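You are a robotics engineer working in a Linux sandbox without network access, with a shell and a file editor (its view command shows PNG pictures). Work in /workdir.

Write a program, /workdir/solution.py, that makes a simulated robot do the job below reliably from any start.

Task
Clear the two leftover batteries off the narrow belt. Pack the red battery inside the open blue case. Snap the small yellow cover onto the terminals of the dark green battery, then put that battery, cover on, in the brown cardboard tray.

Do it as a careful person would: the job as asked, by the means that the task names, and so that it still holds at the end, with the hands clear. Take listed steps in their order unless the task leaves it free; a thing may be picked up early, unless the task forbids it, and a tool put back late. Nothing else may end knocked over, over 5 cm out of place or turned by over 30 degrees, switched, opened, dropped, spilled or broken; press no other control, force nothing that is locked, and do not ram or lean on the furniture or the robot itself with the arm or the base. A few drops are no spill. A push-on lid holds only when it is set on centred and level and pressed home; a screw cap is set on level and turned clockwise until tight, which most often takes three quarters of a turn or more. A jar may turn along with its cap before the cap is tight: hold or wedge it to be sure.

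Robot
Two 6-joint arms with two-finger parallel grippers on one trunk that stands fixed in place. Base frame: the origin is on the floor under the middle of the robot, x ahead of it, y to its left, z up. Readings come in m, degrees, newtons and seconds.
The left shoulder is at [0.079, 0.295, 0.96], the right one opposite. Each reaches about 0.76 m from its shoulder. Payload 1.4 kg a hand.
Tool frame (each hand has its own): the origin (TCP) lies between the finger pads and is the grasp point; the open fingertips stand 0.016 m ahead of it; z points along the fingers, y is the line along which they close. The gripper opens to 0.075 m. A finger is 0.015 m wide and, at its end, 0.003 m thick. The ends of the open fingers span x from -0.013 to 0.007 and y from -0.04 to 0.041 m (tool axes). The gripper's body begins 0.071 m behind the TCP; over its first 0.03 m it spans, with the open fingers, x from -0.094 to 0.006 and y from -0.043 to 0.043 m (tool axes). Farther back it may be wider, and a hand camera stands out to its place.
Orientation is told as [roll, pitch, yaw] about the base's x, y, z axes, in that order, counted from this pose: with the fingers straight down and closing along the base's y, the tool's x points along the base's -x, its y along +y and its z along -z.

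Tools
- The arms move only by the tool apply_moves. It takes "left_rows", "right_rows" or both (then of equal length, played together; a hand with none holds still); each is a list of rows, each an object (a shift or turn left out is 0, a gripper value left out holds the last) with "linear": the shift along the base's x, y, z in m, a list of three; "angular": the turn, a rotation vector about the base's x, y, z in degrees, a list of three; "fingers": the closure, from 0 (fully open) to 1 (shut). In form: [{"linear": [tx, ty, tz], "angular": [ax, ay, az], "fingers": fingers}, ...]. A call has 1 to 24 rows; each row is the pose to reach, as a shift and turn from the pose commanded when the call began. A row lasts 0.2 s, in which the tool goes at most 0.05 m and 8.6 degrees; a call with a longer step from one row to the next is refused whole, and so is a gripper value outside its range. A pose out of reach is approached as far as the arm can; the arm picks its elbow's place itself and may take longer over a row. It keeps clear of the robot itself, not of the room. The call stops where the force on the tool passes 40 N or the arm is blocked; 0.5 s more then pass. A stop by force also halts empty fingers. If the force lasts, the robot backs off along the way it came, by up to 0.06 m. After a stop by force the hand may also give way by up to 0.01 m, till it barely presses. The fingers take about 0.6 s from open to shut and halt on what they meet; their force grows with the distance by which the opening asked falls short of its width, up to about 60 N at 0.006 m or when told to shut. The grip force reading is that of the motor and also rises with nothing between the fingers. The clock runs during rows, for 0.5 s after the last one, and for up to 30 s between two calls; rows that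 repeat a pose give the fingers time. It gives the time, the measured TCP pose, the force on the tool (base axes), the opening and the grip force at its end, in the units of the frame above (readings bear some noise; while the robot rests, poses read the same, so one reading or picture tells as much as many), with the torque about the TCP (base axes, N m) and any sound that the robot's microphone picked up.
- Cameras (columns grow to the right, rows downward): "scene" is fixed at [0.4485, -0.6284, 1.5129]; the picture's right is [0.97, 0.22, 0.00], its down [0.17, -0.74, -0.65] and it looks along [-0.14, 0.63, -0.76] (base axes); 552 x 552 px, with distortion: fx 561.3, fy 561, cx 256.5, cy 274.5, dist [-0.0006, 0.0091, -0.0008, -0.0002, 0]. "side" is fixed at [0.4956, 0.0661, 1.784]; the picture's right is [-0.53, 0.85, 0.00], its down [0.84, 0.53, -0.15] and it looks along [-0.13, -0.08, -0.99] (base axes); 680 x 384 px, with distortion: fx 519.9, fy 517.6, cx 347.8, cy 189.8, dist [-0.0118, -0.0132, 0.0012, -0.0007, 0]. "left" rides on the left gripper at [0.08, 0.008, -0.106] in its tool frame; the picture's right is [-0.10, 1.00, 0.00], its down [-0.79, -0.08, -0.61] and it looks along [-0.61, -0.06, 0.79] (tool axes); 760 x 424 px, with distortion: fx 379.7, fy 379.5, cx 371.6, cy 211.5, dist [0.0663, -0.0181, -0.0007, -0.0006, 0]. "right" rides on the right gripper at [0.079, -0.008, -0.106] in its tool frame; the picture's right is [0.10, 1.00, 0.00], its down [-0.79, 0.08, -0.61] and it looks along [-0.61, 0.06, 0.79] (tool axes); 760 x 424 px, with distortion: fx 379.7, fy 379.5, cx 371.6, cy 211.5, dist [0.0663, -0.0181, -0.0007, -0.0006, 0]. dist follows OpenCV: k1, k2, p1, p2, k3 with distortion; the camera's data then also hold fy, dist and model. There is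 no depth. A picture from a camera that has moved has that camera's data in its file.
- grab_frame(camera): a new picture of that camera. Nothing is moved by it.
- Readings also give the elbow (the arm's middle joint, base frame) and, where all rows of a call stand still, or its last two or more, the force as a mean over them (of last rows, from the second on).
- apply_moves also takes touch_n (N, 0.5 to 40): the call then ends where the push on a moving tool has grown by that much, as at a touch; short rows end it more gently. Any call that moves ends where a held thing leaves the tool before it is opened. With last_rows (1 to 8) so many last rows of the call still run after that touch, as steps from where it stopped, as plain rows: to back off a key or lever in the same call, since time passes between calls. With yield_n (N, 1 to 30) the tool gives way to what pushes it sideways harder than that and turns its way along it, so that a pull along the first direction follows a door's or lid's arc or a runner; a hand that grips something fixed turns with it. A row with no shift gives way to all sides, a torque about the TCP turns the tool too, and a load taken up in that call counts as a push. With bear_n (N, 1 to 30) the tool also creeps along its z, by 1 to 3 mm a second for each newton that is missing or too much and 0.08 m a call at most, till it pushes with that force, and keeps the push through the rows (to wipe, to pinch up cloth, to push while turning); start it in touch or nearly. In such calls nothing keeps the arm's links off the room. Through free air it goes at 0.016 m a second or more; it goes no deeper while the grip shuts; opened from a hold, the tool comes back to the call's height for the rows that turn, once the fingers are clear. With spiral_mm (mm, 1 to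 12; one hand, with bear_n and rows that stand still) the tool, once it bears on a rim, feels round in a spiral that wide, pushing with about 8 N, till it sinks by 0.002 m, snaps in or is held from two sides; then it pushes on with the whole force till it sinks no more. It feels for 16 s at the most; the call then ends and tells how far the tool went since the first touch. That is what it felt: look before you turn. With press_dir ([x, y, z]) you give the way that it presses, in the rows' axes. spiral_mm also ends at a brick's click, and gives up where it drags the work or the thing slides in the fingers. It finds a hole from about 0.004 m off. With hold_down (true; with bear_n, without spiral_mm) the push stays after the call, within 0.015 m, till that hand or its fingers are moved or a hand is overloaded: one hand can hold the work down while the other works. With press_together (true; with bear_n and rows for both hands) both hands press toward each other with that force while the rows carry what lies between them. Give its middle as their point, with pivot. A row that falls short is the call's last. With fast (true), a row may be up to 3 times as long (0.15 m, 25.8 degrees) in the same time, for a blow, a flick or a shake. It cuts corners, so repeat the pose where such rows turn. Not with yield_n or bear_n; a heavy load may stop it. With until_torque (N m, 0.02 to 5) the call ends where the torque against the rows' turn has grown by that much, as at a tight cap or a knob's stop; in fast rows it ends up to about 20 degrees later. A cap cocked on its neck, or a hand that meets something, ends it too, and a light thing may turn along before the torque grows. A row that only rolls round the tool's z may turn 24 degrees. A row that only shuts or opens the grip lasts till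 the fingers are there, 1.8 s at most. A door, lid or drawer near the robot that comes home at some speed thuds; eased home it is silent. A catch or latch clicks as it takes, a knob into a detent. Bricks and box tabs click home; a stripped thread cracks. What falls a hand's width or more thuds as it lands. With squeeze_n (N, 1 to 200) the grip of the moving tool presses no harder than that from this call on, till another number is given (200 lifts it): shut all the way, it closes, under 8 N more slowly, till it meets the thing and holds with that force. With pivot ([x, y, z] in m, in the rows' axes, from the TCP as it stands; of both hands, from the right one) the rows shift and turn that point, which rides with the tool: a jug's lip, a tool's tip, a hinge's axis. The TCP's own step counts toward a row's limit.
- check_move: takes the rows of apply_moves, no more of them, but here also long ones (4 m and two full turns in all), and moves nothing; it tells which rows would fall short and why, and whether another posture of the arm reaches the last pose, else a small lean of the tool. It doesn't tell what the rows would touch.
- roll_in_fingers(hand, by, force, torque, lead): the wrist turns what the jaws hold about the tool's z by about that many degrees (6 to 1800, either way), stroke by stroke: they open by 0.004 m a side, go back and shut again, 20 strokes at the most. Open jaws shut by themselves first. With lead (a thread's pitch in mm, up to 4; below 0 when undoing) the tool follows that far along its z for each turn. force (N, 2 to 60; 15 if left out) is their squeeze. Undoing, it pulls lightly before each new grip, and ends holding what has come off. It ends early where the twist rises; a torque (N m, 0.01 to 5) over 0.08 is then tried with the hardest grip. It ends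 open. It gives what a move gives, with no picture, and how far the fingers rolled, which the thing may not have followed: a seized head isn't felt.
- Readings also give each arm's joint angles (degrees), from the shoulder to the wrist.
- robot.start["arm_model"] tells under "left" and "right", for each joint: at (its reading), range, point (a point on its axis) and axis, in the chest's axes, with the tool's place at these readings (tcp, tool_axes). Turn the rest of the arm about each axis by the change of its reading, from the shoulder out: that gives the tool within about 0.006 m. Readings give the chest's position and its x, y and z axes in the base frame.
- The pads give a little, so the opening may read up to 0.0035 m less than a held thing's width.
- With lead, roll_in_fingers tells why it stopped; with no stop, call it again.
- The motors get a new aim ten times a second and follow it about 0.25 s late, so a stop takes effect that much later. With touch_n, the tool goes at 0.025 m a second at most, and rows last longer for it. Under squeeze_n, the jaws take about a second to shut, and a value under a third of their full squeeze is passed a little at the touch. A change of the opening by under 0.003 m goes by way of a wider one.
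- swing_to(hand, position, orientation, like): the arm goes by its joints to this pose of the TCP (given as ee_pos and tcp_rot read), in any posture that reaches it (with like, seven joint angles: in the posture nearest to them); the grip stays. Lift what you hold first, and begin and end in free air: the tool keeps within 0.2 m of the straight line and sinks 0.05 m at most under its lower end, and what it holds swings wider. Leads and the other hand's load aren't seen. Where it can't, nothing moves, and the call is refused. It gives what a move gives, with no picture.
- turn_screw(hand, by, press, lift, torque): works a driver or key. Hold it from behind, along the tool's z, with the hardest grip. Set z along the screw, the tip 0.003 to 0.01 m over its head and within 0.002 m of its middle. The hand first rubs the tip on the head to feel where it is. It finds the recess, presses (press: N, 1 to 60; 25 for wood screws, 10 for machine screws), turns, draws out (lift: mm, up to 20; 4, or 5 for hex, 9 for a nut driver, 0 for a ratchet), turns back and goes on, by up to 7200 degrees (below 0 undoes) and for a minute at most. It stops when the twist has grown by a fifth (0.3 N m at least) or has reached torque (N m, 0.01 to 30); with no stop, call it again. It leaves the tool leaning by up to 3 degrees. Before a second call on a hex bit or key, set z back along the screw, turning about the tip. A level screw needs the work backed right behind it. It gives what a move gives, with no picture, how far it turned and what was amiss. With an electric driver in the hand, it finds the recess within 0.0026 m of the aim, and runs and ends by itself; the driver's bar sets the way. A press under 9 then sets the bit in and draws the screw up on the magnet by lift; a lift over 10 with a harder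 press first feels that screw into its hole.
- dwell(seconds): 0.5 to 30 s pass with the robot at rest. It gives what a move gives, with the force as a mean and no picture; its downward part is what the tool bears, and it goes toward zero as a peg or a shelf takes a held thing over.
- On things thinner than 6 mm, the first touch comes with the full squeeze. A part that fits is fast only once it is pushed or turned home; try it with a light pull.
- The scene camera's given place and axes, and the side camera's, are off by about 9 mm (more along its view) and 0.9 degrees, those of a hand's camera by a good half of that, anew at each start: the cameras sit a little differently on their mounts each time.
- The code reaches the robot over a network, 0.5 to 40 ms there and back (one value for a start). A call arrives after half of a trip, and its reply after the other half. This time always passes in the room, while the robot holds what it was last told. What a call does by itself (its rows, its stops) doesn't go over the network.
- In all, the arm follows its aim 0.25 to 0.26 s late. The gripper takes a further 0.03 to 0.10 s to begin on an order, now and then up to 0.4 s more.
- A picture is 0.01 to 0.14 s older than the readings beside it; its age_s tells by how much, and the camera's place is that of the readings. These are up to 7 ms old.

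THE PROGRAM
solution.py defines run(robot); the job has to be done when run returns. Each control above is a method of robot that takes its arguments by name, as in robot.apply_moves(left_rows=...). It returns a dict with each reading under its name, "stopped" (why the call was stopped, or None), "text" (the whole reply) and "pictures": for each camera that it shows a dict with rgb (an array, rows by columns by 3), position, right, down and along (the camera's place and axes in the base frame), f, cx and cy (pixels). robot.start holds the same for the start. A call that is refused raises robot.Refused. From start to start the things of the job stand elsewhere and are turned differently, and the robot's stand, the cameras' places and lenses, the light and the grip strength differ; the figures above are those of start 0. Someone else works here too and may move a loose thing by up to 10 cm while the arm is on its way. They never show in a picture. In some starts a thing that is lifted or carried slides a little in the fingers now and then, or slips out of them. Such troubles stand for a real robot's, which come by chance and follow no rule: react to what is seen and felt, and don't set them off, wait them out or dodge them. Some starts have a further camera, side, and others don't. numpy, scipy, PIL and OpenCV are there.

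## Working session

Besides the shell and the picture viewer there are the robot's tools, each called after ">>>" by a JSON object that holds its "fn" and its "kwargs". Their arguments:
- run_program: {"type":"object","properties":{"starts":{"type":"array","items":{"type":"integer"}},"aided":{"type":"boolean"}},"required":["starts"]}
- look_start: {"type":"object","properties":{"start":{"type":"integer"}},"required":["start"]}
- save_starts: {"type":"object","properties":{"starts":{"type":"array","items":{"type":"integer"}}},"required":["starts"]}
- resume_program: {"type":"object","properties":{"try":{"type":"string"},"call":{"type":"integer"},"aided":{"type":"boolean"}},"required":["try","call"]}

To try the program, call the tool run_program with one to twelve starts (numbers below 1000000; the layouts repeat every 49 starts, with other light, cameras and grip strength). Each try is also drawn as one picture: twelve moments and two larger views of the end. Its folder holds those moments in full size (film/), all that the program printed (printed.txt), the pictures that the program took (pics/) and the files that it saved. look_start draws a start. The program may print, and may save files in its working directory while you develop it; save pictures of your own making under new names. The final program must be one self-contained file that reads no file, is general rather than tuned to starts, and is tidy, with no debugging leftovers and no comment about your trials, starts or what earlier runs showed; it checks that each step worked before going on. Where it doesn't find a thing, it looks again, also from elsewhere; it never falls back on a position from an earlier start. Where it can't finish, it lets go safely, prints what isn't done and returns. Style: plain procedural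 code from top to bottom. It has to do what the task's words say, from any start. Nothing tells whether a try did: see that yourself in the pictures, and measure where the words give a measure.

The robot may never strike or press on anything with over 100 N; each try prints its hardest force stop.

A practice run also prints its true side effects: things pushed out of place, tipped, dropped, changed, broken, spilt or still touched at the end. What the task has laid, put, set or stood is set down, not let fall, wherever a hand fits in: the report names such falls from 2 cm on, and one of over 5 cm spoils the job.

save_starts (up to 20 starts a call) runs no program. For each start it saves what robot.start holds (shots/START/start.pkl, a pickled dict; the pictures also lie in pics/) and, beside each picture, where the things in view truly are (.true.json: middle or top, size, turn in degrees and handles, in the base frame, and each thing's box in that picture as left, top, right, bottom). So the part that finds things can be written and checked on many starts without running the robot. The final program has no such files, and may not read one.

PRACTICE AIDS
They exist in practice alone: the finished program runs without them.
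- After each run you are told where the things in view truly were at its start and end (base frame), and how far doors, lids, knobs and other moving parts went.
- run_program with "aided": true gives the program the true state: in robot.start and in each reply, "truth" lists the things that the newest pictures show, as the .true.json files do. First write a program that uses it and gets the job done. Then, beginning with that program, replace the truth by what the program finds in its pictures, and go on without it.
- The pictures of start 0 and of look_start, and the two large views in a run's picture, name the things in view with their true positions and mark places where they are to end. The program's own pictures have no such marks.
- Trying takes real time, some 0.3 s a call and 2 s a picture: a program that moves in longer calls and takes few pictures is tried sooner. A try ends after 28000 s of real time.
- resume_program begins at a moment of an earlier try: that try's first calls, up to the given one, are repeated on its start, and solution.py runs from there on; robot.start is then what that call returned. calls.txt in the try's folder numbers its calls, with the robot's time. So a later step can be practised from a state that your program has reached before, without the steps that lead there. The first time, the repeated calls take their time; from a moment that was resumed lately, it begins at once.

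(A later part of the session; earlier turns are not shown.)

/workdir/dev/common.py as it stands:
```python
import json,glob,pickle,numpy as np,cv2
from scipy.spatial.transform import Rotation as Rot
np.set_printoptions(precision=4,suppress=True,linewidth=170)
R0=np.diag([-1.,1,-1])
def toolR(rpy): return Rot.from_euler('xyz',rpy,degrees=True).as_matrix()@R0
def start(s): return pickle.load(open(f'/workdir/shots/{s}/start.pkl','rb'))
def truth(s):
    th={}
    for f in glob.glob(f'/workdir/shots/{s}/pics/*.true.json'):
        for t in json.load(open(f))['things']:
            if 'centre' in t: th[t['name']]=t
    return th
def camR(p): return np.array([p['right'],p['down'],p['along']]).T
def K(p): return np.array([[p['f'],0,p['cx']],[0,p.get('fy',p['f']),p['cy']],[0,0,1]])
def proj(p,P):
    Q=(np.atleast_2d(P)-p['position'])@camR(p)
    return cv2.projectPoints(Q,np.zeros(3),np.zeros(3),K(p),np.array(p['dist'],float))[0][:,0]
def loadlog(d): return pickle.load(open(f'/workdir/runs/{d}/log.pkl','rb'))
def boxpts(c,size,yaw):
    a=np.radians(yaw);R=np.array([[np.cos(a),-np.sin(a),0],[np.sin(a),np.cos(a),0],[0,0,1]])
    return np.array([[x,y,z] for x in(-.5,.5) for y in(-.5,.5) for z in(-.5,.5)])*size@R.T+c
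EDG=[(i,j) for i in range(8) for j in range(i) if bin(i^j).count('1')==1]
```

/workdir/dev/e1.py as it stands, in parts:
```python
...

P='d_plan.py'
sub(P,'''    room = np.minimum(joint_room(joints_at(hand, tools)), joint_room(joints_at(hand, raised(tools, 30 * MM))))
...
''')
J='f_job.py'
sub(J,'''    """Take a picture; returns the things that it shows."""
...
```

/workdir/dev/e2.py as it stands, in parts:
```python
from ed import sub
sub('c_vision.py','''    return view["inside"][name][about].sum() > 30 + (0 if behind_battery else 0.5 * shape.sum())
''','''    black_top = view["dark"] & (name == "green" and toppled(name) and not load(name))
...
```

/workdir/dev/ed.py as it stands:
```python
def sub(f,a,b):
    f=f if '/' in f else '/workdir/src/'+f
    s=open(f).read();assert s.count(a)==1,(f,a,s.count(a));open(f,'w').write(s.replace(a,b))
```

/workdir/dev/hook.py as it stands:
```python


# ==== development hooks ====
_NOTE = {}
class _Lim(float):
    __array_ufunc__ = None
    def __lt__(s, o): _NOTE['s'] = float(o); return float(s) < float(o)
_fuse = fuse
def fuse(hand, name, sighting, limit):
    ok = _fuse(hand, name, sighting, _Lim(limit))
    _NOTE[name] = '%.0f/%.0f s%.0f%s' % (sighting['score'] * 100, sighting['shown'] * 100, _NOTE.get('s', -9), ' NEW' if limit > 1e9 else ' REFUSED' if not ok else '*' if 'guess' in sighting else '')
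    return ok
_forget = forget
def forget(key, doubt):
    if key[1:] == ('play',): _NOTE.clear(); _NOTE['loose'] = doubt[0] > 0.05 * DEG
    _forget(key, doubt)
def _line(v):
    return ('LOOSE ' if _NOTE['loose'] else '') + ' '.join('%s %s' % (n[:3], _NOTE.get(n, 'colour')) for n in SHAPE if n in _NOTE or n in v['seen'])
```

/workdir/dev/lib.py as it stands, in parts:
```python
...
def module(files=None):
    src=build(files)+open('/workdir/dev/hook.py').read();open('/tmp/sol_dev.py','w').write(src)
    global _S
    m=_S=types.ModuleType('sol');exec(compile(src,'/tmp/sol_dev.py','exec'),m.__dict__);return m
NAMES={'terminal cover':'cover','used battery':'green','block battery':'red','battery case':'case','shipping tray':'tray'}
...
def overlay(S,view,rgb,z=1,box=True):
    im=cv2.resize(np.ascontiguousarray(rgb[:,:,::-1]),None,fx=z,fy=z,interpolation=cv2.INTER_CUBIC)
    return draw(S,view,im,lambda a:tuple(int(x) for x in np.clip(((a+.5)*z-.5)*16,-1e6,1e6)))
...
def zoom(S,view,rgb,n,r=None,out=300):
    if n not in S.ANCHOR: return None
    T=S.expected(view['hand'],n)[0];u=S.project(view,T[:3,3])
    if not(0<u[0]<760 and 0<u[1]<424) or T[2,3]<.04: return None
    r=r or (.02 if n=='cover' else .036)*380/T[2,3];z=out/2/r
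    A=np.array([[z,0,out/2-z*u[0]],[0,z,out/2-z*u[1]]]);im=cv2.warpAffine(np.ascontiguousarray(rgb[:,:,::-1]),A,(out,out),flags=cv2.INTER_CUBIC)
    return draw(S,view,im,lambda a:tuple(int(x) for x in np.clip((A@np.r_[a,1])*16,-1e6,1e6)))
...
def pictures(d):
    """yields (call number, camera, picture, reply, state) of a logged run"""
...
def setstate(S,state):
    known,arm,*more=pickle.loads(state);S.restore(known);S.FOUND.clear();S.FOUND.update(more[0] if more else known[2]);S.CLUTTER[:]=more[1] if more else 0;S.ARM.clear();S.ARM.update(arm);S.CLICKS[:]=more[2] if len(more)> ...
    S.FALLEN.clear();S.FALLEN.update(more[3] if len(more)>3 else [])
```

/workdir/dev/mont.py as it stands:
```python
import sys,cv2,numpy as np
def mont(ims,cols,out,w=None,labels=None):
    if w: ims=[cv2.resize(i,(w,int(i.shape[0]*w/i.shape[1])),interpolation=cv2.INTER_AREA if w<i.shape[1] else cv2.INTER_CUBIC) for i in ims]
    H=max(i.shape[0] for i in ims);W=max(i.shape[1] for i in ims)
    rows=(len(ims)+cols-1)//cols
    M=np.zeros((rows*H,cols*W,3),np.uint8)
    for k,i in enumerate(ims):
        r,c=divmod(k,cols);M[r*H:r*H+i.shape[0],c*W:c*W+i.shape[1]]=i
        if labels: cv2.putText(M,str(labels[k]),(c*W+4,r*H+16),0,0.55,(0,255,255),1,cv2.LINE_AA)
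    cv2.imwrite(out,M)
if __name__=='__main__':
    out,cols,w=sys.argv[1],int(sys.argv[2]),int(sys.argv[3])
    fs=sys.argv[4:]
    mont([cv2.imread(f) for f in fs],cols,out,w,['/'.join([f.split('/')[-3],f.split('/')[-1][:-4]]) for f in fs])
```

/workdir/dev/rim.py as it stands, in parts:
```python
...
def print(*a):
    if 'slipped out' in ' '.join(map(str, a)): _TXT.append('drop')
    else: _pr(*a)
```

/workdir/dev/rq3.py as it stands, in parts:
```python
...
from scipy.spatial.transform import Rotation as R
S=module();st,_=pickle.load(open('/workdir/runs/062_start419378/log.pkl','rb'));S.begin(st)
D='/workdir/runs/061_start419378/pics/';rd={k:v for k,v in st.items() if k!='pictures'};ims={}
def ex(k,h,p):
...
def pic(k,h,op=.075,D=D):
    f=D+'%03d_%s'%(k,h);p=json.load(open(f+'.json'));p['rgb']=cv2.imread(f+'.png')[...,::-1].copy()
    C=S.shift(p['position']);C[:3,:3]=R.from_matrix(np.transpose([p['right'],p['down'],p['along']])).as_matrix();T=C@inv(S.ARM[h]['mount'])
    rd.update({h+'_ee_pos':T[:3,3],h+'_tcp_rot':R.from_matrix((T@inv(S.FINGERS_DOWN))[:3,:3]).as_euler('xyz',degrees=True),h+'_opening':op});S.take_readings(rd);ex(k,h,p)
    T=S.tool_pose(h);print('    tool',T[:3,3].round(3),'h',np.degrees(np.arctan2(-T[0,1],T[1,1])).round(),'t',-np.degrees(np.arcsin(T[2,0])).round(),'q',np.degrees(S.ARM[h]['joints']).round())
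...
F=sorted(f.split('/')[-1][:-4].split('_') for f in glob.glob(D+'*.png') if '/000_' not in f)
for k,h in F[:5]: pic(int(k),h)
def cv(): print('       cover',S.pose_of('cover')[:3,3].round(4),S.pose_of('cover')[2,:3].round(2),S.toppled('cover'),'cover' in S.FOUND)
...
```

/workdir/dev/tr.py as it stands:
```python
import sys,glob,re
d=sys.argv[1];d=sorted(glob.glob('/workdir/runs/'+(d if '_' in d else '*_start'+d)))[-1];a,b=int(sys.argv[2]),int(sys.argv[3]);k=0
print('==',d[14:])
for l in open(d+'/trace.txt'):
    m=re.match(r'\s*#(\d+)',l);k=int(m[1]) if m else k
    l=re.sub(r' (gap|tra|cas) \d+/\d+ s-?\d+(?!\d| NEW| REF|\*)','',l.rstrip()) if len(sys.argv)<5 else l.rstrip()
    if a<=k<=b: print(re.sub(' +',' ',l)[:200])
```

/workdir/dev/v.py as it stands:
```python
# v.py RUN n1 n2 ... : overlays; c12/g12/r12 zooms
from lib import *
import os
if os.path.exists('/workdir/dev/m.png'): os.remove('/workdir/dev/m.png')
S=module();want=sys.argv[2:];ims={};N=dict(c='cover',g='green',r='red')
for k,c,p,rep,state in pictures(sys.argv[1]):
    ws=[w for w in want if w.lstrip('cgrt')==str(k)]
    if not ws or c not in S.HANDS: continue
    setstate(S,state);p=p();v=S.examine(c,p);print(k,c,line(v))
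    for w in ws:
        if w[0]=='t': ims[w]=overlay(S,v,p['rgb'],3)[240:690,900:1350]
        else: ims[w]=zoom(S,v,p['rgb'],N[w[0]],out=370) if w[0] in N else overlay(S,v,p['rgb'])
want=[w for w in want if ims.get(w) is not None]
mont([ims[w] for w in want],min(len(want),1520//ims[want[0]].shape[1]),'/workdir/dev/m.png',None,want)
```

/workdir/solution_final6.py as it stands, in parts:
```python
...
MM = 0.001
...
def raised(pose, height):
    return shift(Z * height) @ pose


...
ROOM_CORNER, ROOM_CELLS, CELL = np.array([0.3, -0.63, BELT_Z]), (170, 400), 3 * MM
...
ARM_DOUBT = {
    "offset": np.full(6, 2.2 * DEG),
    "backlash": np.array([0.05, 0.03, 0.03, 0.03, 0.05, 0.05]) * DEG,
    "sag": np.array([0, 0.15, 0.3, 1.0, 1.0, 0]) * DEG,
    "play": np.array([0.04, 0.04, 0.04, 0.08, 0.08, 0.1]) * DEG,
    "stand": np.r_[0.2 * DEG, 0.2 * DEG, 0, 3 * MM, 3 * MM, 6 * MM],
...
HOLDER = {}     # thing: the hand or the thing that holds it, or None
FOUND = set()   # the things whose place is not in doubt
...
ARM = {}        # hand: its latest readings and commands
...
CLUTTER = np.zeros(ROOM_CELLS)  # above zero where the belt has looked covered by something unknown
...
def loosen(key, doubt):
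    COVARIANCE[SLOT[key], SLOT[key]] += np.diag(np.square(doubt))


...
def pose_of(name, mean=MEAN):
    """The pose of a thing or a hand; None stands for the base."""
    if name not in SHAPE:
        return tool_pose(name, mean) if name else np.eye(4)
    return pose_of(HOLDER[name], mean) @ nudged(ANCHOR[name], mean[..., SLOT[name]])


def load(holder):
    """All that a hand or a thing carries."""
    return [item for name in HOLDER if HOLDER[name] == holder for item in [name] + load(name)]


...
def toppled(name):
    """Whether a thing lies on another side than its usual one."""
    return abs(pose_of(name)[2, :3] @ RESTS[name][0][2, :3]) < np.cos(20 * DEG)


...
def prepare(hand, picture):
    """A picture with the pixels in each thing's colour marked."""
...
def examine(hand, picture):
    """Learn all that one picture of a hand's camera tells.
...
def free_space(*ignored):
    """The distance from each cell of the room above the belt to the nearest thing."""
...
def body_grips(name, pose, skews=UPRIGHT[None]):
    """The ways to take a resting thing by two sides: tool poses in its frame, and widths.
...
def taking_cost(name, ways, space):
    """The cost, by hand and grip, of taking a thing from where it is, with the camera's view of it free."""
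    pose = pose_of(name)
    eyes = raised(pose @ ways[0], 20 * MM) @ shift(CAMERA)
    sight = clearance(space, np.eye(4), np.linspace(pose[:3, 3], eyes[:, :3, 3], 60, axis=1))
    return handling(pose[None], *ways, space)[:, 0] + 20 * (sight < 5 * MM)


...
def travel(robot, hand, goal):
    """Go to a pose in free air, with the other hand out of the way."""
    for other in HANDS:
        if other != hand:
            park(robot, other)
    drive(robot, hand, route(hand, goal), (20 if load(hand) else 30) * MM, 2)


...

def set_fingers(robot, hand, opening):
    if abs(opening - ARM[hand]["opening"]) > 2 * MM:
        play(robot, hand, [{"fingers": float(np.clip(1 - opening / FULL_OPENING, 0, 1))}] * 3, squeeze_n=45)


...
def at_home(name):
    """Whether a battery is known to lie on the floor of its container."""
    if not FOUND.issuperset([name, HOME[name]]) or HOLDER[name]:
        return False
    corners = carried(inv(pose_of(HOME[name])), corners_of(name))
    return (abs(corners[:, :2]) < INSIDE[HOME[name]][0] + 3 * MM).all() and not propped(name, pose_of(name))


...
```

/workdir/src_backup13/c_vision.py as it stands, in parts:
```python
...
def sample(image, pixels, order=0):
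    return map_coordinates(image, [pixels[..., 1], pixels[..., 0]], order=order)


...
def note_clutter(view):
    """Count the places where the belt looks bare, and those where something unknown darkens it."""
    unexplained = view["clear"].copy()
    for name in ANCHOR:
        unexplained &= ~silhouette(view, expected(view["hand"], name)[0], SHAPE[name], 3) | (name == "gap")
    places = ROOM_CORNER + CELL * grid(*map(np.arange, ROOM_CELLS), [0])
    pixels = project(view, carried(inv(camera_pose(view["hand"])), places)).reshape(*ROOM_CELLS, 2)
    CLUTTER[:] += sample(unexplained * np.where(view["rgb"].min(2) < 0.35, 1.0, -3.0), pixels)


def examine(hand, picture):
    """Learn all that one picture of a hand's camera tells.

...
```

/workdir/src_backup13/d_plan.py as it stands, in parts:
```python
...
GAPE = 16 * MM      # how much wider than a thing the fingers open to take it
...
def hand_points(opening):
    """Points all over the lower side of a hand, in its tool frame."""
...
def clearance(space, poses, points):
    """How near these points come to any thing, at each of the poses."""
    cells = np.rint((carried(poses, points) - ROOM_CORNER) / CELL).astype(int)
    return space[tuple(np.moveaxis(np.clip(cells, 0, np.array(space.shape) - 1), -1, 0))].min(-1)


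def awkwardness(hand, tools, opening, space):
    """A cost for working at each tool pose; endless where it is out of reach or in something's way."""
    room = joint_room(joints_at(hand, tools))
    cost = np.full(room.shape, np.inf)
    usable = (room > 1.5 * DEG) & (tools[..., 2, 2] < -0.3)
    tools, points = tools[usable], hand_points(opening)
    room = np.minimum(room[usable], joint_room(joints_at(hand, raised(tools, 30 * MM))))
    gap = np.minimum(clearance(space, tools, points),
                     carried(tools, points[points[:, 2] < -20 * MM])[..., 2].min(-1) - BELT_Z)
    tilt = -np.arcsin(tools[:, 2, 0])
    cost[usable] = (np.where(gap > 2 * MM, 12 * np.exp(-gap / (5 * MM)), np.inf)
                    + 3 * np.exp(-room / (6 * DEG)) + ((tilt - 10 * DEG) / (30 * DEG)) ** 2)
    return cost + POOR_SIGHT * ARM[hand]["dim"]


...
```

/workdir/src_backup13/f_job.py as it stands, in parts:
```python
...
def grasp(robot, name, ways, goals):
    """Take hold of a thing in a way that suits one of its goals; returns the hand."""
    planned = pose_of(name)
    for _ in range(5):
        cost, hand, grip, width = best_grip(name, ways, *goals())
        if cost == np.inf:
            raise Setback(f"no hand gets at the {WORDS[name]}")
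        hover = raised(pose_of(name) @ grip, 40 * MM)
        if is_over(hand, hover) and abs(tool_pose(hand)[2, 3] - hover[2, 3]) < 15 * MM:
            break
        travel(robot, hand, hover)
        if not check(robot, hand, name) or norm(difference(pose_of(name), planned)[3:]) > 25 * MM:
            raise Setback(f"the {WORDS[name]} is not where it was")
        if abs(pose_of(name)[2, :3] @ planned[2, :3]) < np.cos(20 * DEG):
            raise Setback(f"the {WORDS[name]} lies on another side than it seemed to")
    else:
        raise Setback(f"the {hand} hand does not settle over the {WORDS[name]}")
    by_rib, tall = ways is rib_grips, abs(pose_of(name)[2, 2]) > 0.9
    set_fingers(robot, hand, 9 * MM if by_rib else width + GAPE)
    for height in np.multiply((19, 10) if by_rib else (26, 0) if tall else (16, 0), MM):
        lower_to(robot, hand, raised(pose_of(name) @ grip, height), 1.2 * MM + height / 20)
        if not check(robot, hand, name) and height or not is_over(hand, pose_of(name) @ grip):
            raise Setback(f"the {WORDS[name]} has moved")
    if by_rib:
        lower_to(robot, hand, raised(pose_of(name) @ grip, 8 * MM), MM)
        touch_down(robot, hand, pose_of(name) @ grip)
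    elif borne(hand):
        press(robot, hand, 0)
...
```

```bash
cd /workdir/dev; cat > q10.py <<'E'
from lib import *
from numpy.linalg import inv
S=module();last=None
for k,c,p,rep,state in pictures('067_start284036'):
    if 44<k<140:
        setstate(S,state);T=inv(S.pose_of('case'))@S.pose_of('red');r=((T[:3,3]*1e3).round(0).tolist(),T[2,:3].round(1).tolist(),S.at_home('red'),S.pose_of('case')[:2,3].round(2).tolist())
        if r!=last: print('before',k,*r)
        last=r
E
OMP_NUM_THREADS=1 python3 q10.py; python3 tr.py 067_start284036 46 110 all | grep 'red\|cas'; OMP_NUM_THREADS=1 python3 v.py 067_start825252 50 54 57 71 73 100 >/dev/null; python3 -c "
import cv2,numpy as np;a=cv2.imread('m.png');h=a.shape[0]//3;w=a.shape[1]//2;t=[cv2.resize(a[i*h:i*h+h,j*w:j*w+w],(506,282),interpolation=cv2.INTER_AREA) for i in range(3) for j in range(2)];cv2.imwrite('m.png',np.vstack([np.hstack(t[:3]),np.hstack(t[3:])]))"
```

```text
before 46 [1.0, 1.0, -1.0] [-0.0, 1.0, -0.0] True [0.51, 0.36]
before 53 [2.0, 1.0, -1.0] [-0.0, 1.0, -0.0] True [0.51, 0.36]
before 56 [2.0, 0.0, -1.0] [0.0, 1.0, -0.0] True [0.51, 0.36]
before 95 [3.0, 0.0, -1.0] [-0.0, 1.0, -0.0] True [0.51, 0.36]
before 102 [-32.0, 27.0, -1.0] [0.0, 1.0, 0.0] False [0.53, 0.39]
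before 106 [-34.0, 29.0, -1.0] [0.0, 1.0, 0.0] False [0.53, 0.4]
before 110 [-36.0, 29.0, -1.0] [0.0, 1.0, 0.0] False [0.53, 0.4]
before 117 [-38.0, 28.0, -1.0] [0.0, 1.0, 0.0] False [0.53, 0.4]
before 129 [-39.0, 28.0, -1.0] [0.0, 1.0, 0.0] False [0.53, 0.4]
 #46 l [-0.3 0.1 0.7] cas 88/73 s0 gap 88/59 s0 red colour
#46 deliver -> red left 2
 #98 r [-5. -2.2 7.2] LOOSE cas 75/45 s0 NEW gap 82/20 s0 gre 93/88 s21* cov colour
 #102 r [ 1. -0.7 -0.5] gap 79/23 s0 gre 92/88 s4 cov colour red colour
 #110 r [-0.2 0.1 -0.1] gap 83/21 s0 gre 94/49 s1 cov colour red colour
```

View /workdir/dev/m.png

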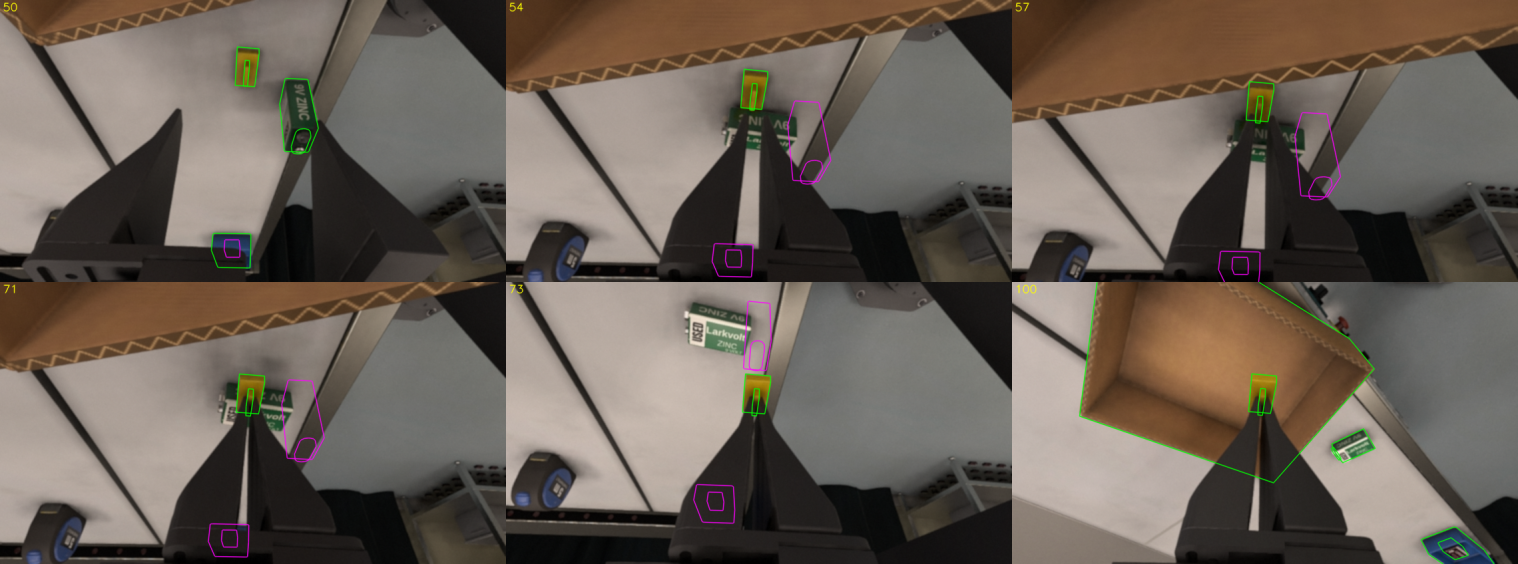

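```bash
cd /workdir/dev; python3 - <<'E'
s=open('rq3.py').read()
s=s[:s.index("for k,h in F[:5]")].replace('062_start419378','067_start53472').replace('061_start419378','066_start53472')
s+='''def rv():
    if 'red' in S.ANCHOR:
        P=S.pose_of('red');cl=cv2.morphologyEx(np.float32(S.CLUTTER>0),cv2.MORPH_OPEN,np.ones((7,7)));pts=np.argwhere(cl>0)*S.CELL+S.ROOM_CORNER[:2]
        print('       red',P[:3,3].round(3),P[2,:3].round(2),'red' in S.FOUND,'clutter at',np.linalg.norm(pts-P[:2,3],axis=1).min(initial=9).round(3),'take',S.taking_cost('red',S.body_grips('red',P),S.free_space('red')).min().round(1))
np.set_printoptions(precision=3)
for k,h in F[:4]: pic(int(k),h);rv()
S.FOUND.clear()
for h in S.HANDS: S.loosen((h,'offset'),S.ARM_DOUBT['offset'])
for k,h in F[4:9]: pic(int(k),h);rv()
'''
open('rq4.py','w').write(s)
E
OMP_NUM_THREADS=1 timeout 300 python3 rq4.py | grep -v '  tool' | sed 's/\[[^[]*\]$//' | cut -c1-150; python3 tr.py 067_start53472 0 12
```

```text
left l [-0.5 -0.6 -0.3] gap 73/32 s0 NEW 
right r [ 6.   5.  -1.1] tra 93/63 s0 NEW cas 98/100 s1 NEW gap 98/51 s0 gre 77/100 s-0 NEW cov 76/100 s0 NEW 
4 r [2.4 1.1 0.5] cas 95/59 s0 NEW gap 100/35 s-0 NEW gre 83/100 s2 NEW cov 88/100 s6 NEW 
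6 r [-5.9  5.8 -0.1] LOOSE tra 92/84 s0 NEW gap 100/21 s0 gre 82/100 s-1 NEW cov 88/100 s1 
10 l [ 0.2 14.3  4.6] cas 95/93 s1 gap 100/38 s0 gre 93/65 s9 red 80/65 s0 NEW 
       red [0.551 0.108 0.744] [ 0.  1. -0.] True clutter at 0.001 take inf
13 l [-6.9 -5.   2.1] cas 99/48 s6 gap 100/48 s0 gre 83/100 s8 red 69/100 s0 
       red [0.548 0.102 0.744] [0. 1. 0.] True clutter at 0.007 take inf
20 r [ 2.3  0.6 -0.2] cas 88/58 s0 NEW gap 96/34 s-0 NEW gre 84/100 s2 NEW cov 86/100 s7 NEW 
       red [0.548 0.102 0.744] [0. 1. 0.] False clutter at 0.007 take 26.2
22 r [-2.6  2.  -0.2] tra 92/84 s0 NEW gre 59/100 s1 cov 91/100 s2 
       red [0.547 0.102 0.744] [0. 1. 0.] False clutter at 0.008 take 6.6
26 l [ 2.1 -0.8 -0.8] cas 97/92 s-0 gap 100/38 s0 gre 91/60 s1 
       red [0.548 0.102 0.744] [0. 1. 0.] False clutter at 0.007 take inf
29 l [ 0.6 -0.6 -0.1] cas 98/48 s1 gap 100/48 s2 gre 67/100 s3 red 67/100 s-0 NEW 
       red [0.551 0.1   0.744] [0. 1. 0.] True clutter at 0.004 take 24.0
32 l [-0.7 -3.  -0.2] LOOSE cas 92/25 s1 gap 100/49 s0 gre colour red 64/100 s0 NEW 
       red [0.516 0.02  0.744] [0. 1. 0.] True clutter at 0.208 take 0.7
== 067_start53472
 #0 l [-0.5 -0.6 -0.3] gap 73/32 s0 NEW
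 #0 r [ 6. 5. -1.1] tra 93/63 s0 NEW cas 98/100 s1 NEW gre 77/100 s-0 NEW cov 76/100 s0 NEW
 #3 r [3.2 0.8 0.4] cas 92/59 s0 NEW gap 100/35 s-0 NEW gre 83/100 s2 NEW cov 90/100 s6 NEW
 #5 r [-6.6 1.7 0.5] tra 93/82 s1 NEW gre 56/100 s3 cov 89/100 s1
 #8 l [-0.4 10.3 4.5] gre 97/63 s3 red 78/65 s0 NEW
 #10 l [-3.6 -1.6 0.9] gre 70/100 s3 red 76/100 s0
#10 survey -> upsets 0
#10 best_grip -> red 31.9 left w26 (0.546 0.102 0.756 h-6 t20)
#10 best_grip -> red 36.8 left w26 (0.546 0.102 0.756 h-6 t20)
#10 best_grip -> red 31.9 left w26 (0.546 0.102 0.756 h-6 t20)
 #12 l [-1.3 -0.9 -1.1] gre colour red 59/100 s0
#12 best_grip -> red 31.2 left w26 (0.546 0.102 0.756 h-6 t20)
```

```bash
cd /workdir/dev; PYTHONPATH=. python3 - <<'E' && python3 mk.py hook.py foot.py && OMP_NUM_THREADS=1 timeout 300 python3 rq4.py | grep '  red'
from ed import sub
sub('c_vision.py','''    CLUTTER[:] += sample(unexplained * np.where(view["rgb"].min(2) < 0.35, 1.0, -3.0), pixels)
''','''    CLUTTER[:] += sample(unexplained * np.where(view["rgb"].min(2) < 0.35, 1.0, -3.0), pixels)
    for name in view["seen"] - {"gap"}:     # it may have been counted while it was unknown
        under = norm(places - pose_of(name)[:3, 3], axis=1).reshape(ROOM_CELLS) < 38 * MM
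        CLUTTER[under] = np.minimum(CLUTTER[under], 0)
''')
sub('d_plan.py','''def awkwardness(hand, tools, opening, space):''','''def crowded(hand, tool, opening, space):
    """Whether at this pose the fingers would pass near a thing as they narrow to an opening."""
    swept = np.vstack([hand_points(stage) for stage in np.linspace(opening, ARM[hand]["opening"], 5)])
    return opening < ARM[hand]["opening"] and clearance(space, tool, swept) < 20 * MM


def awkwardness(hand, tools, opening, space):''')
sub('f_job.py','''    planned = pose_of(name)
''','''    planned, by_rib = pose_of(name), ways is rib_grips
''')
sub('f_job.py','''        hover = raised(pose_of(name) @ grip, 40 * MM)
''','''        hover, opening = raised(pose_of(name) @ grip, 40 * MM), 9 * MM if by_rib else width + GAPE
''')
sub('f_job.py','''            break
        travel(robot, hand, hover)
''','''            break
        if crowded(hand, hover, opening, free_space(name)):
            set_fingers(robot, hand, opening)
        travel(robot, hand, hover)
''')
sub('f_job.py','''    by_rib, tall = ways is rib_grips, abs(pose_of(name)[2, 2]) > 0.9
    set_fingers(robot, hand, 9 * MM if by_rib else width + GAPE)
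''','''    set_fingers(robot, hand, opening)
    tall = abs(pose_of(name)[2, 2]) > 0.9
''')
E
```

```text
1659 lines
unused ['_N']
       red [0.551 0.108 0.744] [ 0.  1. -0.] True clutter at 0.222 take 0.7
       red [0.548 0.102 0.744] [0. 1. 0.] True clutter at 0.223 take 0.7
       red [0.548 0.102 0.744] [0. 1. 0.] False clutter at 0.223 take 0.7
       red [0.547 0.102 0.744] [0. 1. 0.] False clutter at 0.223 take 0.7
       red [0.548 0.102 0.744] [0. 1. 0.] False clutter at 0.223 take 0.7
       red [0.551 0.1   0.744] [0. 1. 0.] True clutter at 0.219 take 0.7
       red [0.516 0.02  0.744] [0. 1. 0.] True clutter at 0.208 take 0.7
```

>>> {"fn": "run_program", "kwargs": {"starts": [825252,53472,56727,684849,296637], "aided": true}}

```text
start 825252: the program ran to its end; ended at 164 s after 127 calls; force stops 0; side effects: none; picture: runs/068_start825252/film.png
truly, at the start (base frame, m): block battery middle [0.616, 0.137, 0.744], turned 79.0 degrees; blue battery case top [0.511, 0.299, 0.738], turned 95.0 degrees; used battery middle [0.483, -0.08, 0.759], turned 92.0 degrees; shipping tray top [0.545, -0.269, 0.74], turned 108.0 degrees; terminal cover middle [0.52, -0.1, 0.741], turned -90.0 degrees; shipping tray middle [0.545, -0.269, 0.771], turned 108.0 degrees; battery case middle [0.511, 0.299, 0.748], turned 95.0 degrees
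truly, at the end (base frame, m): block battery middle [0.509, 0.296, 0.748], turned 8.0 degrees; blue battery case top [0.511, 0.299, 0.738], turned 95.0 degrees; used battery middle [0.545, -0.269, 0.764], turned 23.0 degrees; shipping tray top [0.545, -0.269, 0.74], turned 108.0 degrees; terminal cover middle [0.545, -0.269, 0.791], turned -157.0 degrees; battery case middle [0.511, 0.299, 0.748], turned 95.0 degrees; shipping tray middle [0.545, -0.269, 0.771], turned 108.0 degrees
truly, parts that move: infeed mode selector turns from -35 (shut) to 35 (open) degrees: -35 at the start, -35 to -35 on the way, -35 at the end; infeed start button slides from 0 (shut) to 3 (open) mm: -0 at the start, -0 to -0 on the way, -0 at the end; infeed emergency stop slides from 0 (shut) to 6 (open) mm: 0 at the start, 0 to 0 on the way, 0 at the end; infeed main switch turns from 0 (shut) to 90 (open) degrees: 90 at the start, 90 to 90 on the way, 90 at the end
#10 survey:0 #44 red:2 #94 cap:1 #126 green:0 | calls 127 pics 27 cpu 27

start 53472: the program ran to its end; ended at 207 s after 156 calls; force stops 0; side effects: none; picture: runs/068_start53472/film.png
truly, at the start (base frame, m): block battery middle [0.552, 0.094, 0.744], turned 80.0 degrees; blue battery case top [0.529, 0.286, 0.739], turned 141.0 degrees; used battery middle [0.587, 0.026, 0.759], turned 169.0 degrees; shipping tray top [0.556, -0.324, 0.74], turned -59.0 degrees; terminal cover middle [0.52, -0.1, 0.741], turned -90.0 degrees; shipping tray middle [0.556, -0.324, 0.771], turned -59.0 degrees; battery case middle [0.529, 0.286, 0.749], turned 141.0 degrees
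truly, at the end (base frame, m): block battery middle [0.529, 0.288, 0.748], turned -127.0 degrees; blue battery case top [0.529, 0.286, 0.739], turned 141.0 degrees; used battery middle [0.541, -0.299, 0.764], turned -148.0 degrees; shipping tray top [0.556, -0.324, 0.74], turned -59.0 degrees; terminal cover middle [0.541, -0.299, 0.791], turned -148.0 degrees; battery case middle [0.529, 0.286, 0.749], turned 141.0 degrees; shipping tray middle [0.556, -0.324, 0.771], turned -59.0 degrees
truly, parts that move: infeed mode selector turns from -35 (shut) to 35 (open) degrees: -35 at the start, -35 to -35 on the way, -35 at the end; infeed start button slides from 0 (shut) to 3 (open) mm: -0 at the start, -0 to -0 on the way, -0 at the end; infeed emergency stop slides from 0 (shut) to 6 (open) mm: 0 at the start, 0 to 0 on the way, 0 at the end; infeed main switch turns from 0 (shut) to 90 (open) degrees: 90 at the start, 90 to 90 on the way, 90 at the end
#10 survey:0 #45 red:2 #78 cap:2 #126 cap:1 #155 green:0 | calls 156 pics 34 cpu 33

start 56727: the program ran to its end; ended at 339 s after 227 calls; force stops 0; side effects: none; picture: runs/068_start56727/film.png
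truly, at the start (base frame, m): block battery middle [0.431, 0.112, 0.744], turned 4.0 degrees; blue battery case top [0.488, 0.378, 0.739], turned -157.0 degrees; used battery middle [0.513, -0.035, 0.759], turned -173.0 degrees; shipping tray top [0.498, -0.341, 0.74], turned -178.0 degrees; terminal cover middle [0.47, -0.05, 0.741], turned -90.0 degrees; shipping tray middle [0.498, -0.341, 0.771], turned -178.0 degrees; battery case middle [0.488, 0.378, 0.749], turned -157.0 degrees
truly, at the end (base frame, m): block battery middle [0.483, 0.378, 0.748], turned -69.0 degrees; blue battery case top [0.488, 0.378, 0.738], turned -157.0 degrees; used battery middle [0.498, -0.342, 0.764], turned 96.0 degrees; shipping tray top [0.498, -0.341, 0.74], turned -178.0 degrees; terminal cover middle [0.499, -0.342, 0.791], turned -84.0 degrees; shipping tray middle [0.498, -0.341, 0.771], turned -178.0 degrees; battery case middle [0.488, 0.378, 0.748], turned -157.0 degrees
truly, parts that move: infeed mode selector turns from -35 (shut) to 35 (open) degrees: -35 at the start, -35 to -35 on the way, -35 at the end; infeed start button slides from 0 (shut) to 3 (open) mm: -0 at the start, -0 to -0 on the way, -0 at the end; infeed emergency stop slides from 0 (shut) to 6 (open) mm: 0 at the start, 0 to 0 on the way, 0 at the end; infeed main switch turns from 0 (shut) to 90 (open) degrees: 90 at the start, 90 to 90 on the way, 90 at the end
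#49 Setback: the green battery has moved
#69 Setback: the fingers have missed the green battery
#10 survey:0 #40 red:2 #111 cap:2 #144 cap:2 #193 cap:1 #226 green:0 | calls 227 pics 47 cpu 64

start 684849: the program ran to its end; ended at 187 s after 139 calls; force stops 0; side effects: none; picture: runs/068_start684849/film.png
truly, at the start (base frame, m): block battery middle [0.571, 0.167, 0.744], turned -56.0 degrees; blue battery case top [0.552, 0.349, 0.738], turned 171.0 degrees; used battery middle [0.502, -0.092, 0.759], turned -80.0 degrees; shipping tray top [0.543, -0.297, 0.74], turned -80.0 degrees; terminal cover middle [0.52, -0.05, 0.741], turned -90.0 degrees; battery case middle [0.552, 0.349, 0.748], turned 171.0 degrees; shipping tray middle [0.543, -0.297, 0.771], turned -80.0 degrees
truly, at the end (base frame, m): block battery middle [0.553, 0.347, 0.748], turned 77.0 degrees; blue battery case top [0.552, 0.349, 0.738], turned 171.0 degrees; used battery middle [0.544, -0.297, 0.764], turned -178.0 degrees; shipping tray top [0.543, -0.297, 0.74], turned -80.0 degrees; terminal cover middle [0.544, -0.297, 0.791], turned -178.0 degrees; shipping tray middle [0.543, -0.297, 0.771], turned -80.0 degrees; battery case middle [0.552, 0.349, 0.748], turned 171.0 degrees
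truly, parts that move: infeed mode selector turns from -35 (shut) to 35 (open) degrees: -35 at the start, -35 to -35 on the way, -35 at the end; infeed start button slides from 0 (shut) to 3 (open) mm: -0 at the start, -0 to -0 on the way, -0 at the end; infeed emergency stop slides from 0 (shut) to 6 (open) mm: 0 at the start, 0 to 0 on the way, 0 at the end; infeed main switch turns from 0 (shut) to 90 (open) degrees: 90 at the start, 90 to 90 on the way, 90 at the end
#10 survey:0 #46 red:2 #104 cap:1 #138 green:0 | calls 139 pics 26 cpu 25

start 296637: the program ran to its end; ended at 164 s after 128 calls; force stops 0; side effects: none; picture: runs/068_start296637/film.png
truly, at the start (base frame, m): block battery middle [0.524, -0.002, 0.744], turned -39.0 degrees; blue battery case top [0.489, 0.295, 0.738], turned -28.0 degrees; used battery middle [0.52, -0.089, 0.759], turned 60.0 degrees; shipping tray top [0.518, -0.328, 0.74], turned -175.0 degrees; terminal cover middle [0.47, -0.1, 0.741], turned -90.0 degrees; battery case middle [0.489, 0.295, 0.748], turned -28.0 degrees; shipping tray middle [0.518, -0.328, 0.771], turned -175.0 degrees
truly, at the end (base frame, m): block battery middle [0.49, 0.293, 0.748], turned 56.0 degrees; blue battery case top [0.489, 0.295, 0.738], turned -28.0 degrees; used battery middle [0.515, -0.33, 0.764], turned 10.0 degrees; shipping tray top [0.518, -0.328, 0.74], turned -175.0 degrees; terminal cover middle [0.515, -0.33, 0.791], turned -170.0 degrees; battery case middle [0.489, 0.295, 0.748], turned -28.0 degrees; shipping tray middle [0.518, -0.328, 0.771], turned -175.0 degrees
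truly, parts that move: infeed start button slides from 0 (shut) to 3 (open) mm: -0 at the start, -0 to -0 on the way, -0 at the end; infeed mode selector turns from -35 (shut) to 35 (open) degrees: -35 at the start, -35 to -35 on the way, -35 at the end; infeed emergency stop slides from 0 (shut) to 6 (open) mm: 0 at the start, 0 to 0 on the way, 0 at the end; infeed main switch turns from 0 (shut) to 90 (open) degrees: 90 at the start, 90 to 90 on the way, 90 at the end
#10 survey:0 #45 red:2 #97 cap:1 #127 green:0 | calls 128 pics 27 cpu 25
```

```bash
cd /workdir/dev; python3 tr.py 068_start56727 36 76; K=$(python3 tr.py 068_start56727 41 76 | grep -o '^ #[0-9]* [lr]' | tr -dc '0-9\n' | head -6); OMP_NUM_THREADS=1 python3 v.py 068_start56727 $K >/dev/null; cat > six.py <<'E'
import cv2,numpy as np;a=cv2.imread('m.png');h=a.shape[0]//3;w=a.shape[1]//2;t=[cv2.resize(a[i*h:i*h+h,j*w:j*w+w],(506,282),interpolation=cv2.INTER_AREA) for i in range(3) for j in range(2)];cv2.imwrite('m.png',np.vstack([np.hstack(t[:3]),np.hstack(t[3:])]))
E
python3 six.py
```

```text
== 068_start56727
#36 touch_down -> [-3.4 -0.4 0.8] tilt 1.6 lag 1.2 Fz 4.3
 #40 l [-0.1 0. 0.5] gre colour red 53/84 s0
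#40 deliver -> red left 2
#40 best_grip -> green 6.3 right w17 (0.511 -0.044 0.755 h88 t45)
#40 best_grip -> green 12.7 right w17 (0.511 -0.042 0.756 h88 t25)
#40 best_grip -> green 6.3 right w17 (0.511 -0.044 0.755 h88 t45)
 #43 r [ 0.3 -0.1 -3.3] gre colour cov 73/100 s10
#43 best_grip -> green 5.5 right w17 (0.512 -0.042 0.755 h88 t45)
#48 lower_to -> [ 0.4 -0.3 -2.7] tilt 0.3 lag 0.5 Fz 1.2
 #49 r [ 1.1 -1.9 0.7] gre 73/83 s6 cov 46/100 s4 red colour
Setback: the green battery has moved
#52 best_grip -> green 6.3 left w16 (0.512 -0.013 0.755 h-100 t45)
#52 best_grip -> green 13.3 right w16 (0.511 -0.023 0.756 h80 t35)
#52 best_grip -> green 6.3 left w16 (0.512 -0.013 0.755 h-100 t45)
 #55 l [-1.5 -0.9 -0.6] gre colour cov 72/100 s1
#55 best_grip -> green 5.6 left w16 (0.512 -0.013 0.755 h-100 t45)
#58 lower_to -> [-0.6 -0.6 -0.9] tilt 0.2 lag 1.0 Fz 0.8
 #59 l [-0.5 -0.1 0.4] gre colour cov 64/100 s2
#66 lower_to -> [0.3 0.3 0.3] tilt 0.3 lag 0.6 Fz 0.7
 #67 l [ 0.2 -0.3 0.6] gre colour cov 64/68 s2
Setback: the fingers have missed the green battery
 #76 r [ 0.8 -0.9 -0.9] gre 84/100 s0 NEW cov 86/100 s4 red 87/29 s0
#76 best_grip -> cover 5.3 left w26 (0.461 -0.050 0.752 h0 t40)
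#76 best_grip -> cover 5.3 left w26 (0.461 -0.050 0.752 h0 t40)
```

View /workdir/dev/m.png

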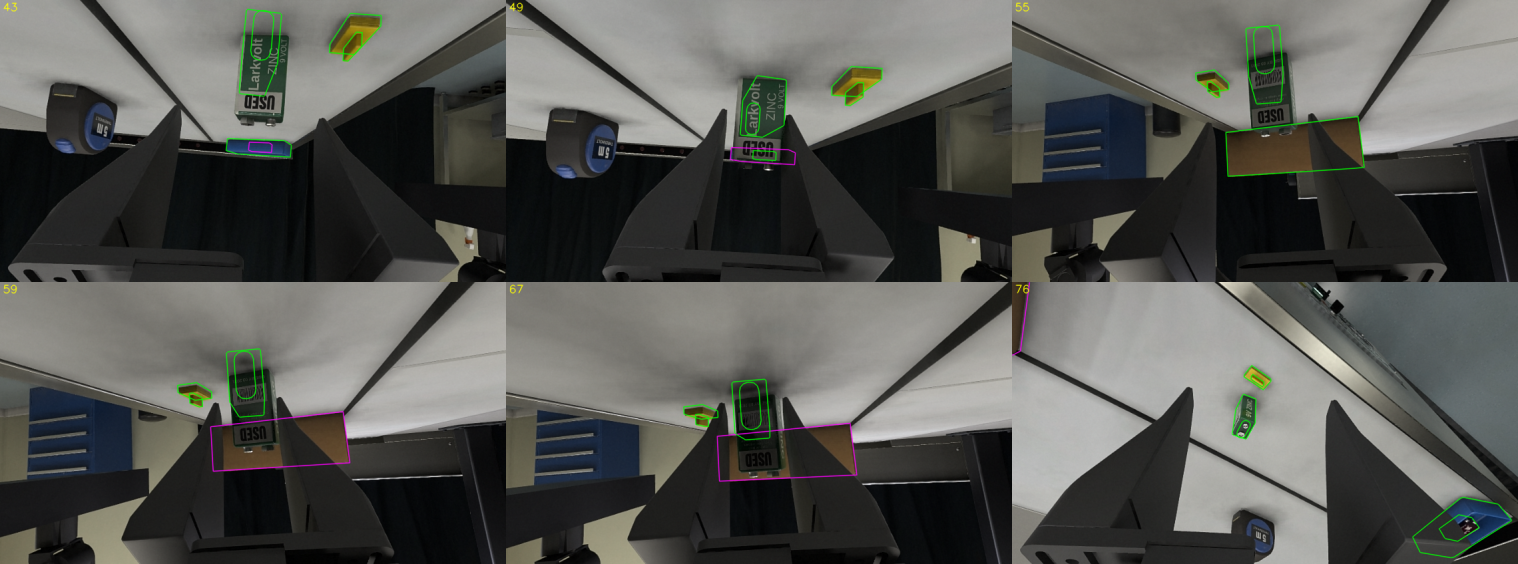

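```bash
cd /workdir/dev; python3 tr.py 068_start56727 0 36 | grep gre; cat > q11.py <<'E'
# every change of a free thing's resting side in logged runs, against the truth
from lib import *
import os
S=module();N={v:k for k,v in NAMES.items()}
for d in sorted(glob.glob('/workdir/runs/0[456]*_start*')):
    if not os.path.exists(d+'/log.pkl'): continue
    st,L=pickle.load(open(d+'/log.pkl','rb'));G=[(k+1,x) for k,x in enumerate(L) if x[0]=='grab_frame'];out={}
    for (k,x),(k2,y) in zip(G,G[1:]):
        try: setstate(S,y[3])
        except Exception: break
        tr={t['name']:t for t in x[2].get('truth') or [] if 'centre' in t}
        for n,z in(('green',.759),('red',.744),('cover',.741)):
            if n in S.FOUND and not S.HOLDER[n] and S.toppled(n) and N[n] in tr and abs(tr[N[n]]['centre'][2]-z)<.0008 and not(n=='green' and S.FALLEN): out.setdefault(n,[]).append(k)
    if out: print(d[14:],{n:v[:8] for n,v in out.items()})
E
OMP_NUM_THREADS=1 timeout 500 python3 q11.py; ls /workdir/runs/0[456]*_start*/log.pkl | wc -l
```

```text
 #0 r [-3.4 -4.7 -0.7] gre 75/100 s0 NEW cov 67/100 s0 red 86/100 s0
 #3 r [ 0.6 -1.6 0.8] gap 100/40 s-0 NEW gre 83/100 s0 NEW cov 86/100 s7 NEW red 58/77 s0 NEW
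 #5 r [-2.8 3. 0.4] tra 89/82 s1 NEW gre 84/100 s1 cov 86/100 s4
 #8 l [-4.3 -1.1 -3.8] cas 96/65 s1 NEW gre 82/100 s0 cov 77/100 s2 red 77/100 s1
 #10 l [ 2.3 3.8 -2.4] gre 83/100 s2 red 45/100 s1
 #12 l [ 2.4 2. -1.6] gre 88/100 s5 cov 91/100 s7 red 88/100 s1
 #17 l [0.4 1. 0.2] gre 86/100 s4 cov 90/73 s1 red 91/100 s0
 #22 l [-0. 0.4 0. ] gre 87/100 s2 cov 83/60 s1 red 84/100 s0
 #26 l [-0. 0.4 -0.2] gre 87/100 s2 cov 91/90 s2 red 95/75 s2
 #28 l [ 2.4 -0.7 0.7] LOOSE gre 74/100 s-0 NEW red colour
064_start31 {'green': [3, 5]}
068_start56727 {'green': [28, 30, 40, 43, 49, 55, 59]}
46
```

```bash
cd /workdir/dev; cat > q12.py <<'E'
from lib import *
S=module();f0=S.fit
def fit(view,name,start,*a):
    r=f0(view,name,start,*a)
    if name=='green': P=view['camera']@start;print(P[:3,3].round(3).tolist(),P[2,:3].round(1),r and (round(r['score'],2),round(r['shown'],2)))
    return r
S.fit=fit;ims=[]
for k,c,p,rep,state in pictures('068_start56727'):
    if k in(28,43):
        print('#',k);setstate(S,state);p=p();v=S.prepare(c,p);v['seen']=set();ims.append(zoom(S,v,p['rgb'],'green'));v=S.examine(c,p);ims.append(zoom(S,v,p['rgb'],'green'))
        if k==28: ims.insert(0,cv2.resize(overlay(S,v,p['rgb']),(538,300)))
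cv2.imwrite('m.png',np.hstack(ims[:4]))
E
OMP_NUM_THREADS=1 python3 q12.py
```

```text
# 28
[0.508, -0.033, 0.759] [0. 0. 1.] (np.float64(0.55), np.float64(1.0))
[0.512, -0.05, 0.759] [-0.  0.  1.] (np.float64(0.51), np.float64(1.0))
[0.512, -0.052, 0.759] [0. 0. 1.] (np.float64(0.28), np.float64(1.0))
[0.512, -0.048, 0.748] [-1.  0.  0.] (np.float64(0.74), np.float64(1.0))
[0.51, -0.05, 0.748] [-1. -0.  0.] (np.float64(0.84), np.float64(1.0))
[0.512, -0.064, 0.743] [0. 1. 0.] (np.float64(0.29), np.float64(1.0))
[0.507, -0.076, 0.743] [-0.  1.  0.] (np.float64(0.19), np.float64(1.0))
[0.509, -0.033, 0.759] [0. 0. 1.] (np.float64(0.55), np.float64(1.0))
[0.512, -0.05, 0.759] [ 0. -0.  1.] (np.float64(0.51), np.float64(1.0))
[0.512, -0.052, 0.759] [-0. -0.  1.] (np.float64(0.28), np.float64(1.0))
[0.512, -0.047, 0.748] [-1. -0.  0.] (np.float64(0.74), np.float64(1.0))
[0.51, -0.05, 0.748] [-1.  0.  0.] (np.float64(0.84), np.float64(1.0))
[0.512, -0.064, 0.743] [-0.  1.  0.] (np.float64(0.28), np.float64(1.0))
[0.508, -0.076, 0.743] [0. 1. 0.] (np.float64(0.18), np.float64(1.0))
# 43
[0.512, -0.038, 0.748] [-1. -0.  0.] (np.float64(0.31), np.float64(1.0))
[0.506, -0.001, 0.759] [-0.  0.  1.] (np.float64(0.39), np.float64(1.0))
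[0.506, -0.001, 0.759] [ 0. -0.  1.] (np.float64(0.33), np.float64(1.0))
[0.504, -0.001, 0.748] [-1. -0.  0.] (np.float64(0.18), np.float64(1.0))
[0.508, -0.009, 0.748] [-1. -0.  0.] (np.float64(0.13), np.float64(1.0))
[0.506, 0.027, 0.743] [-0.  1.  0.] (np.float64(0.03), np.float64(1.0))
[0.504, 0.013, 0.743] [-0.  1.  0.] (np.float64(0.1), np.float64(1.0))
```

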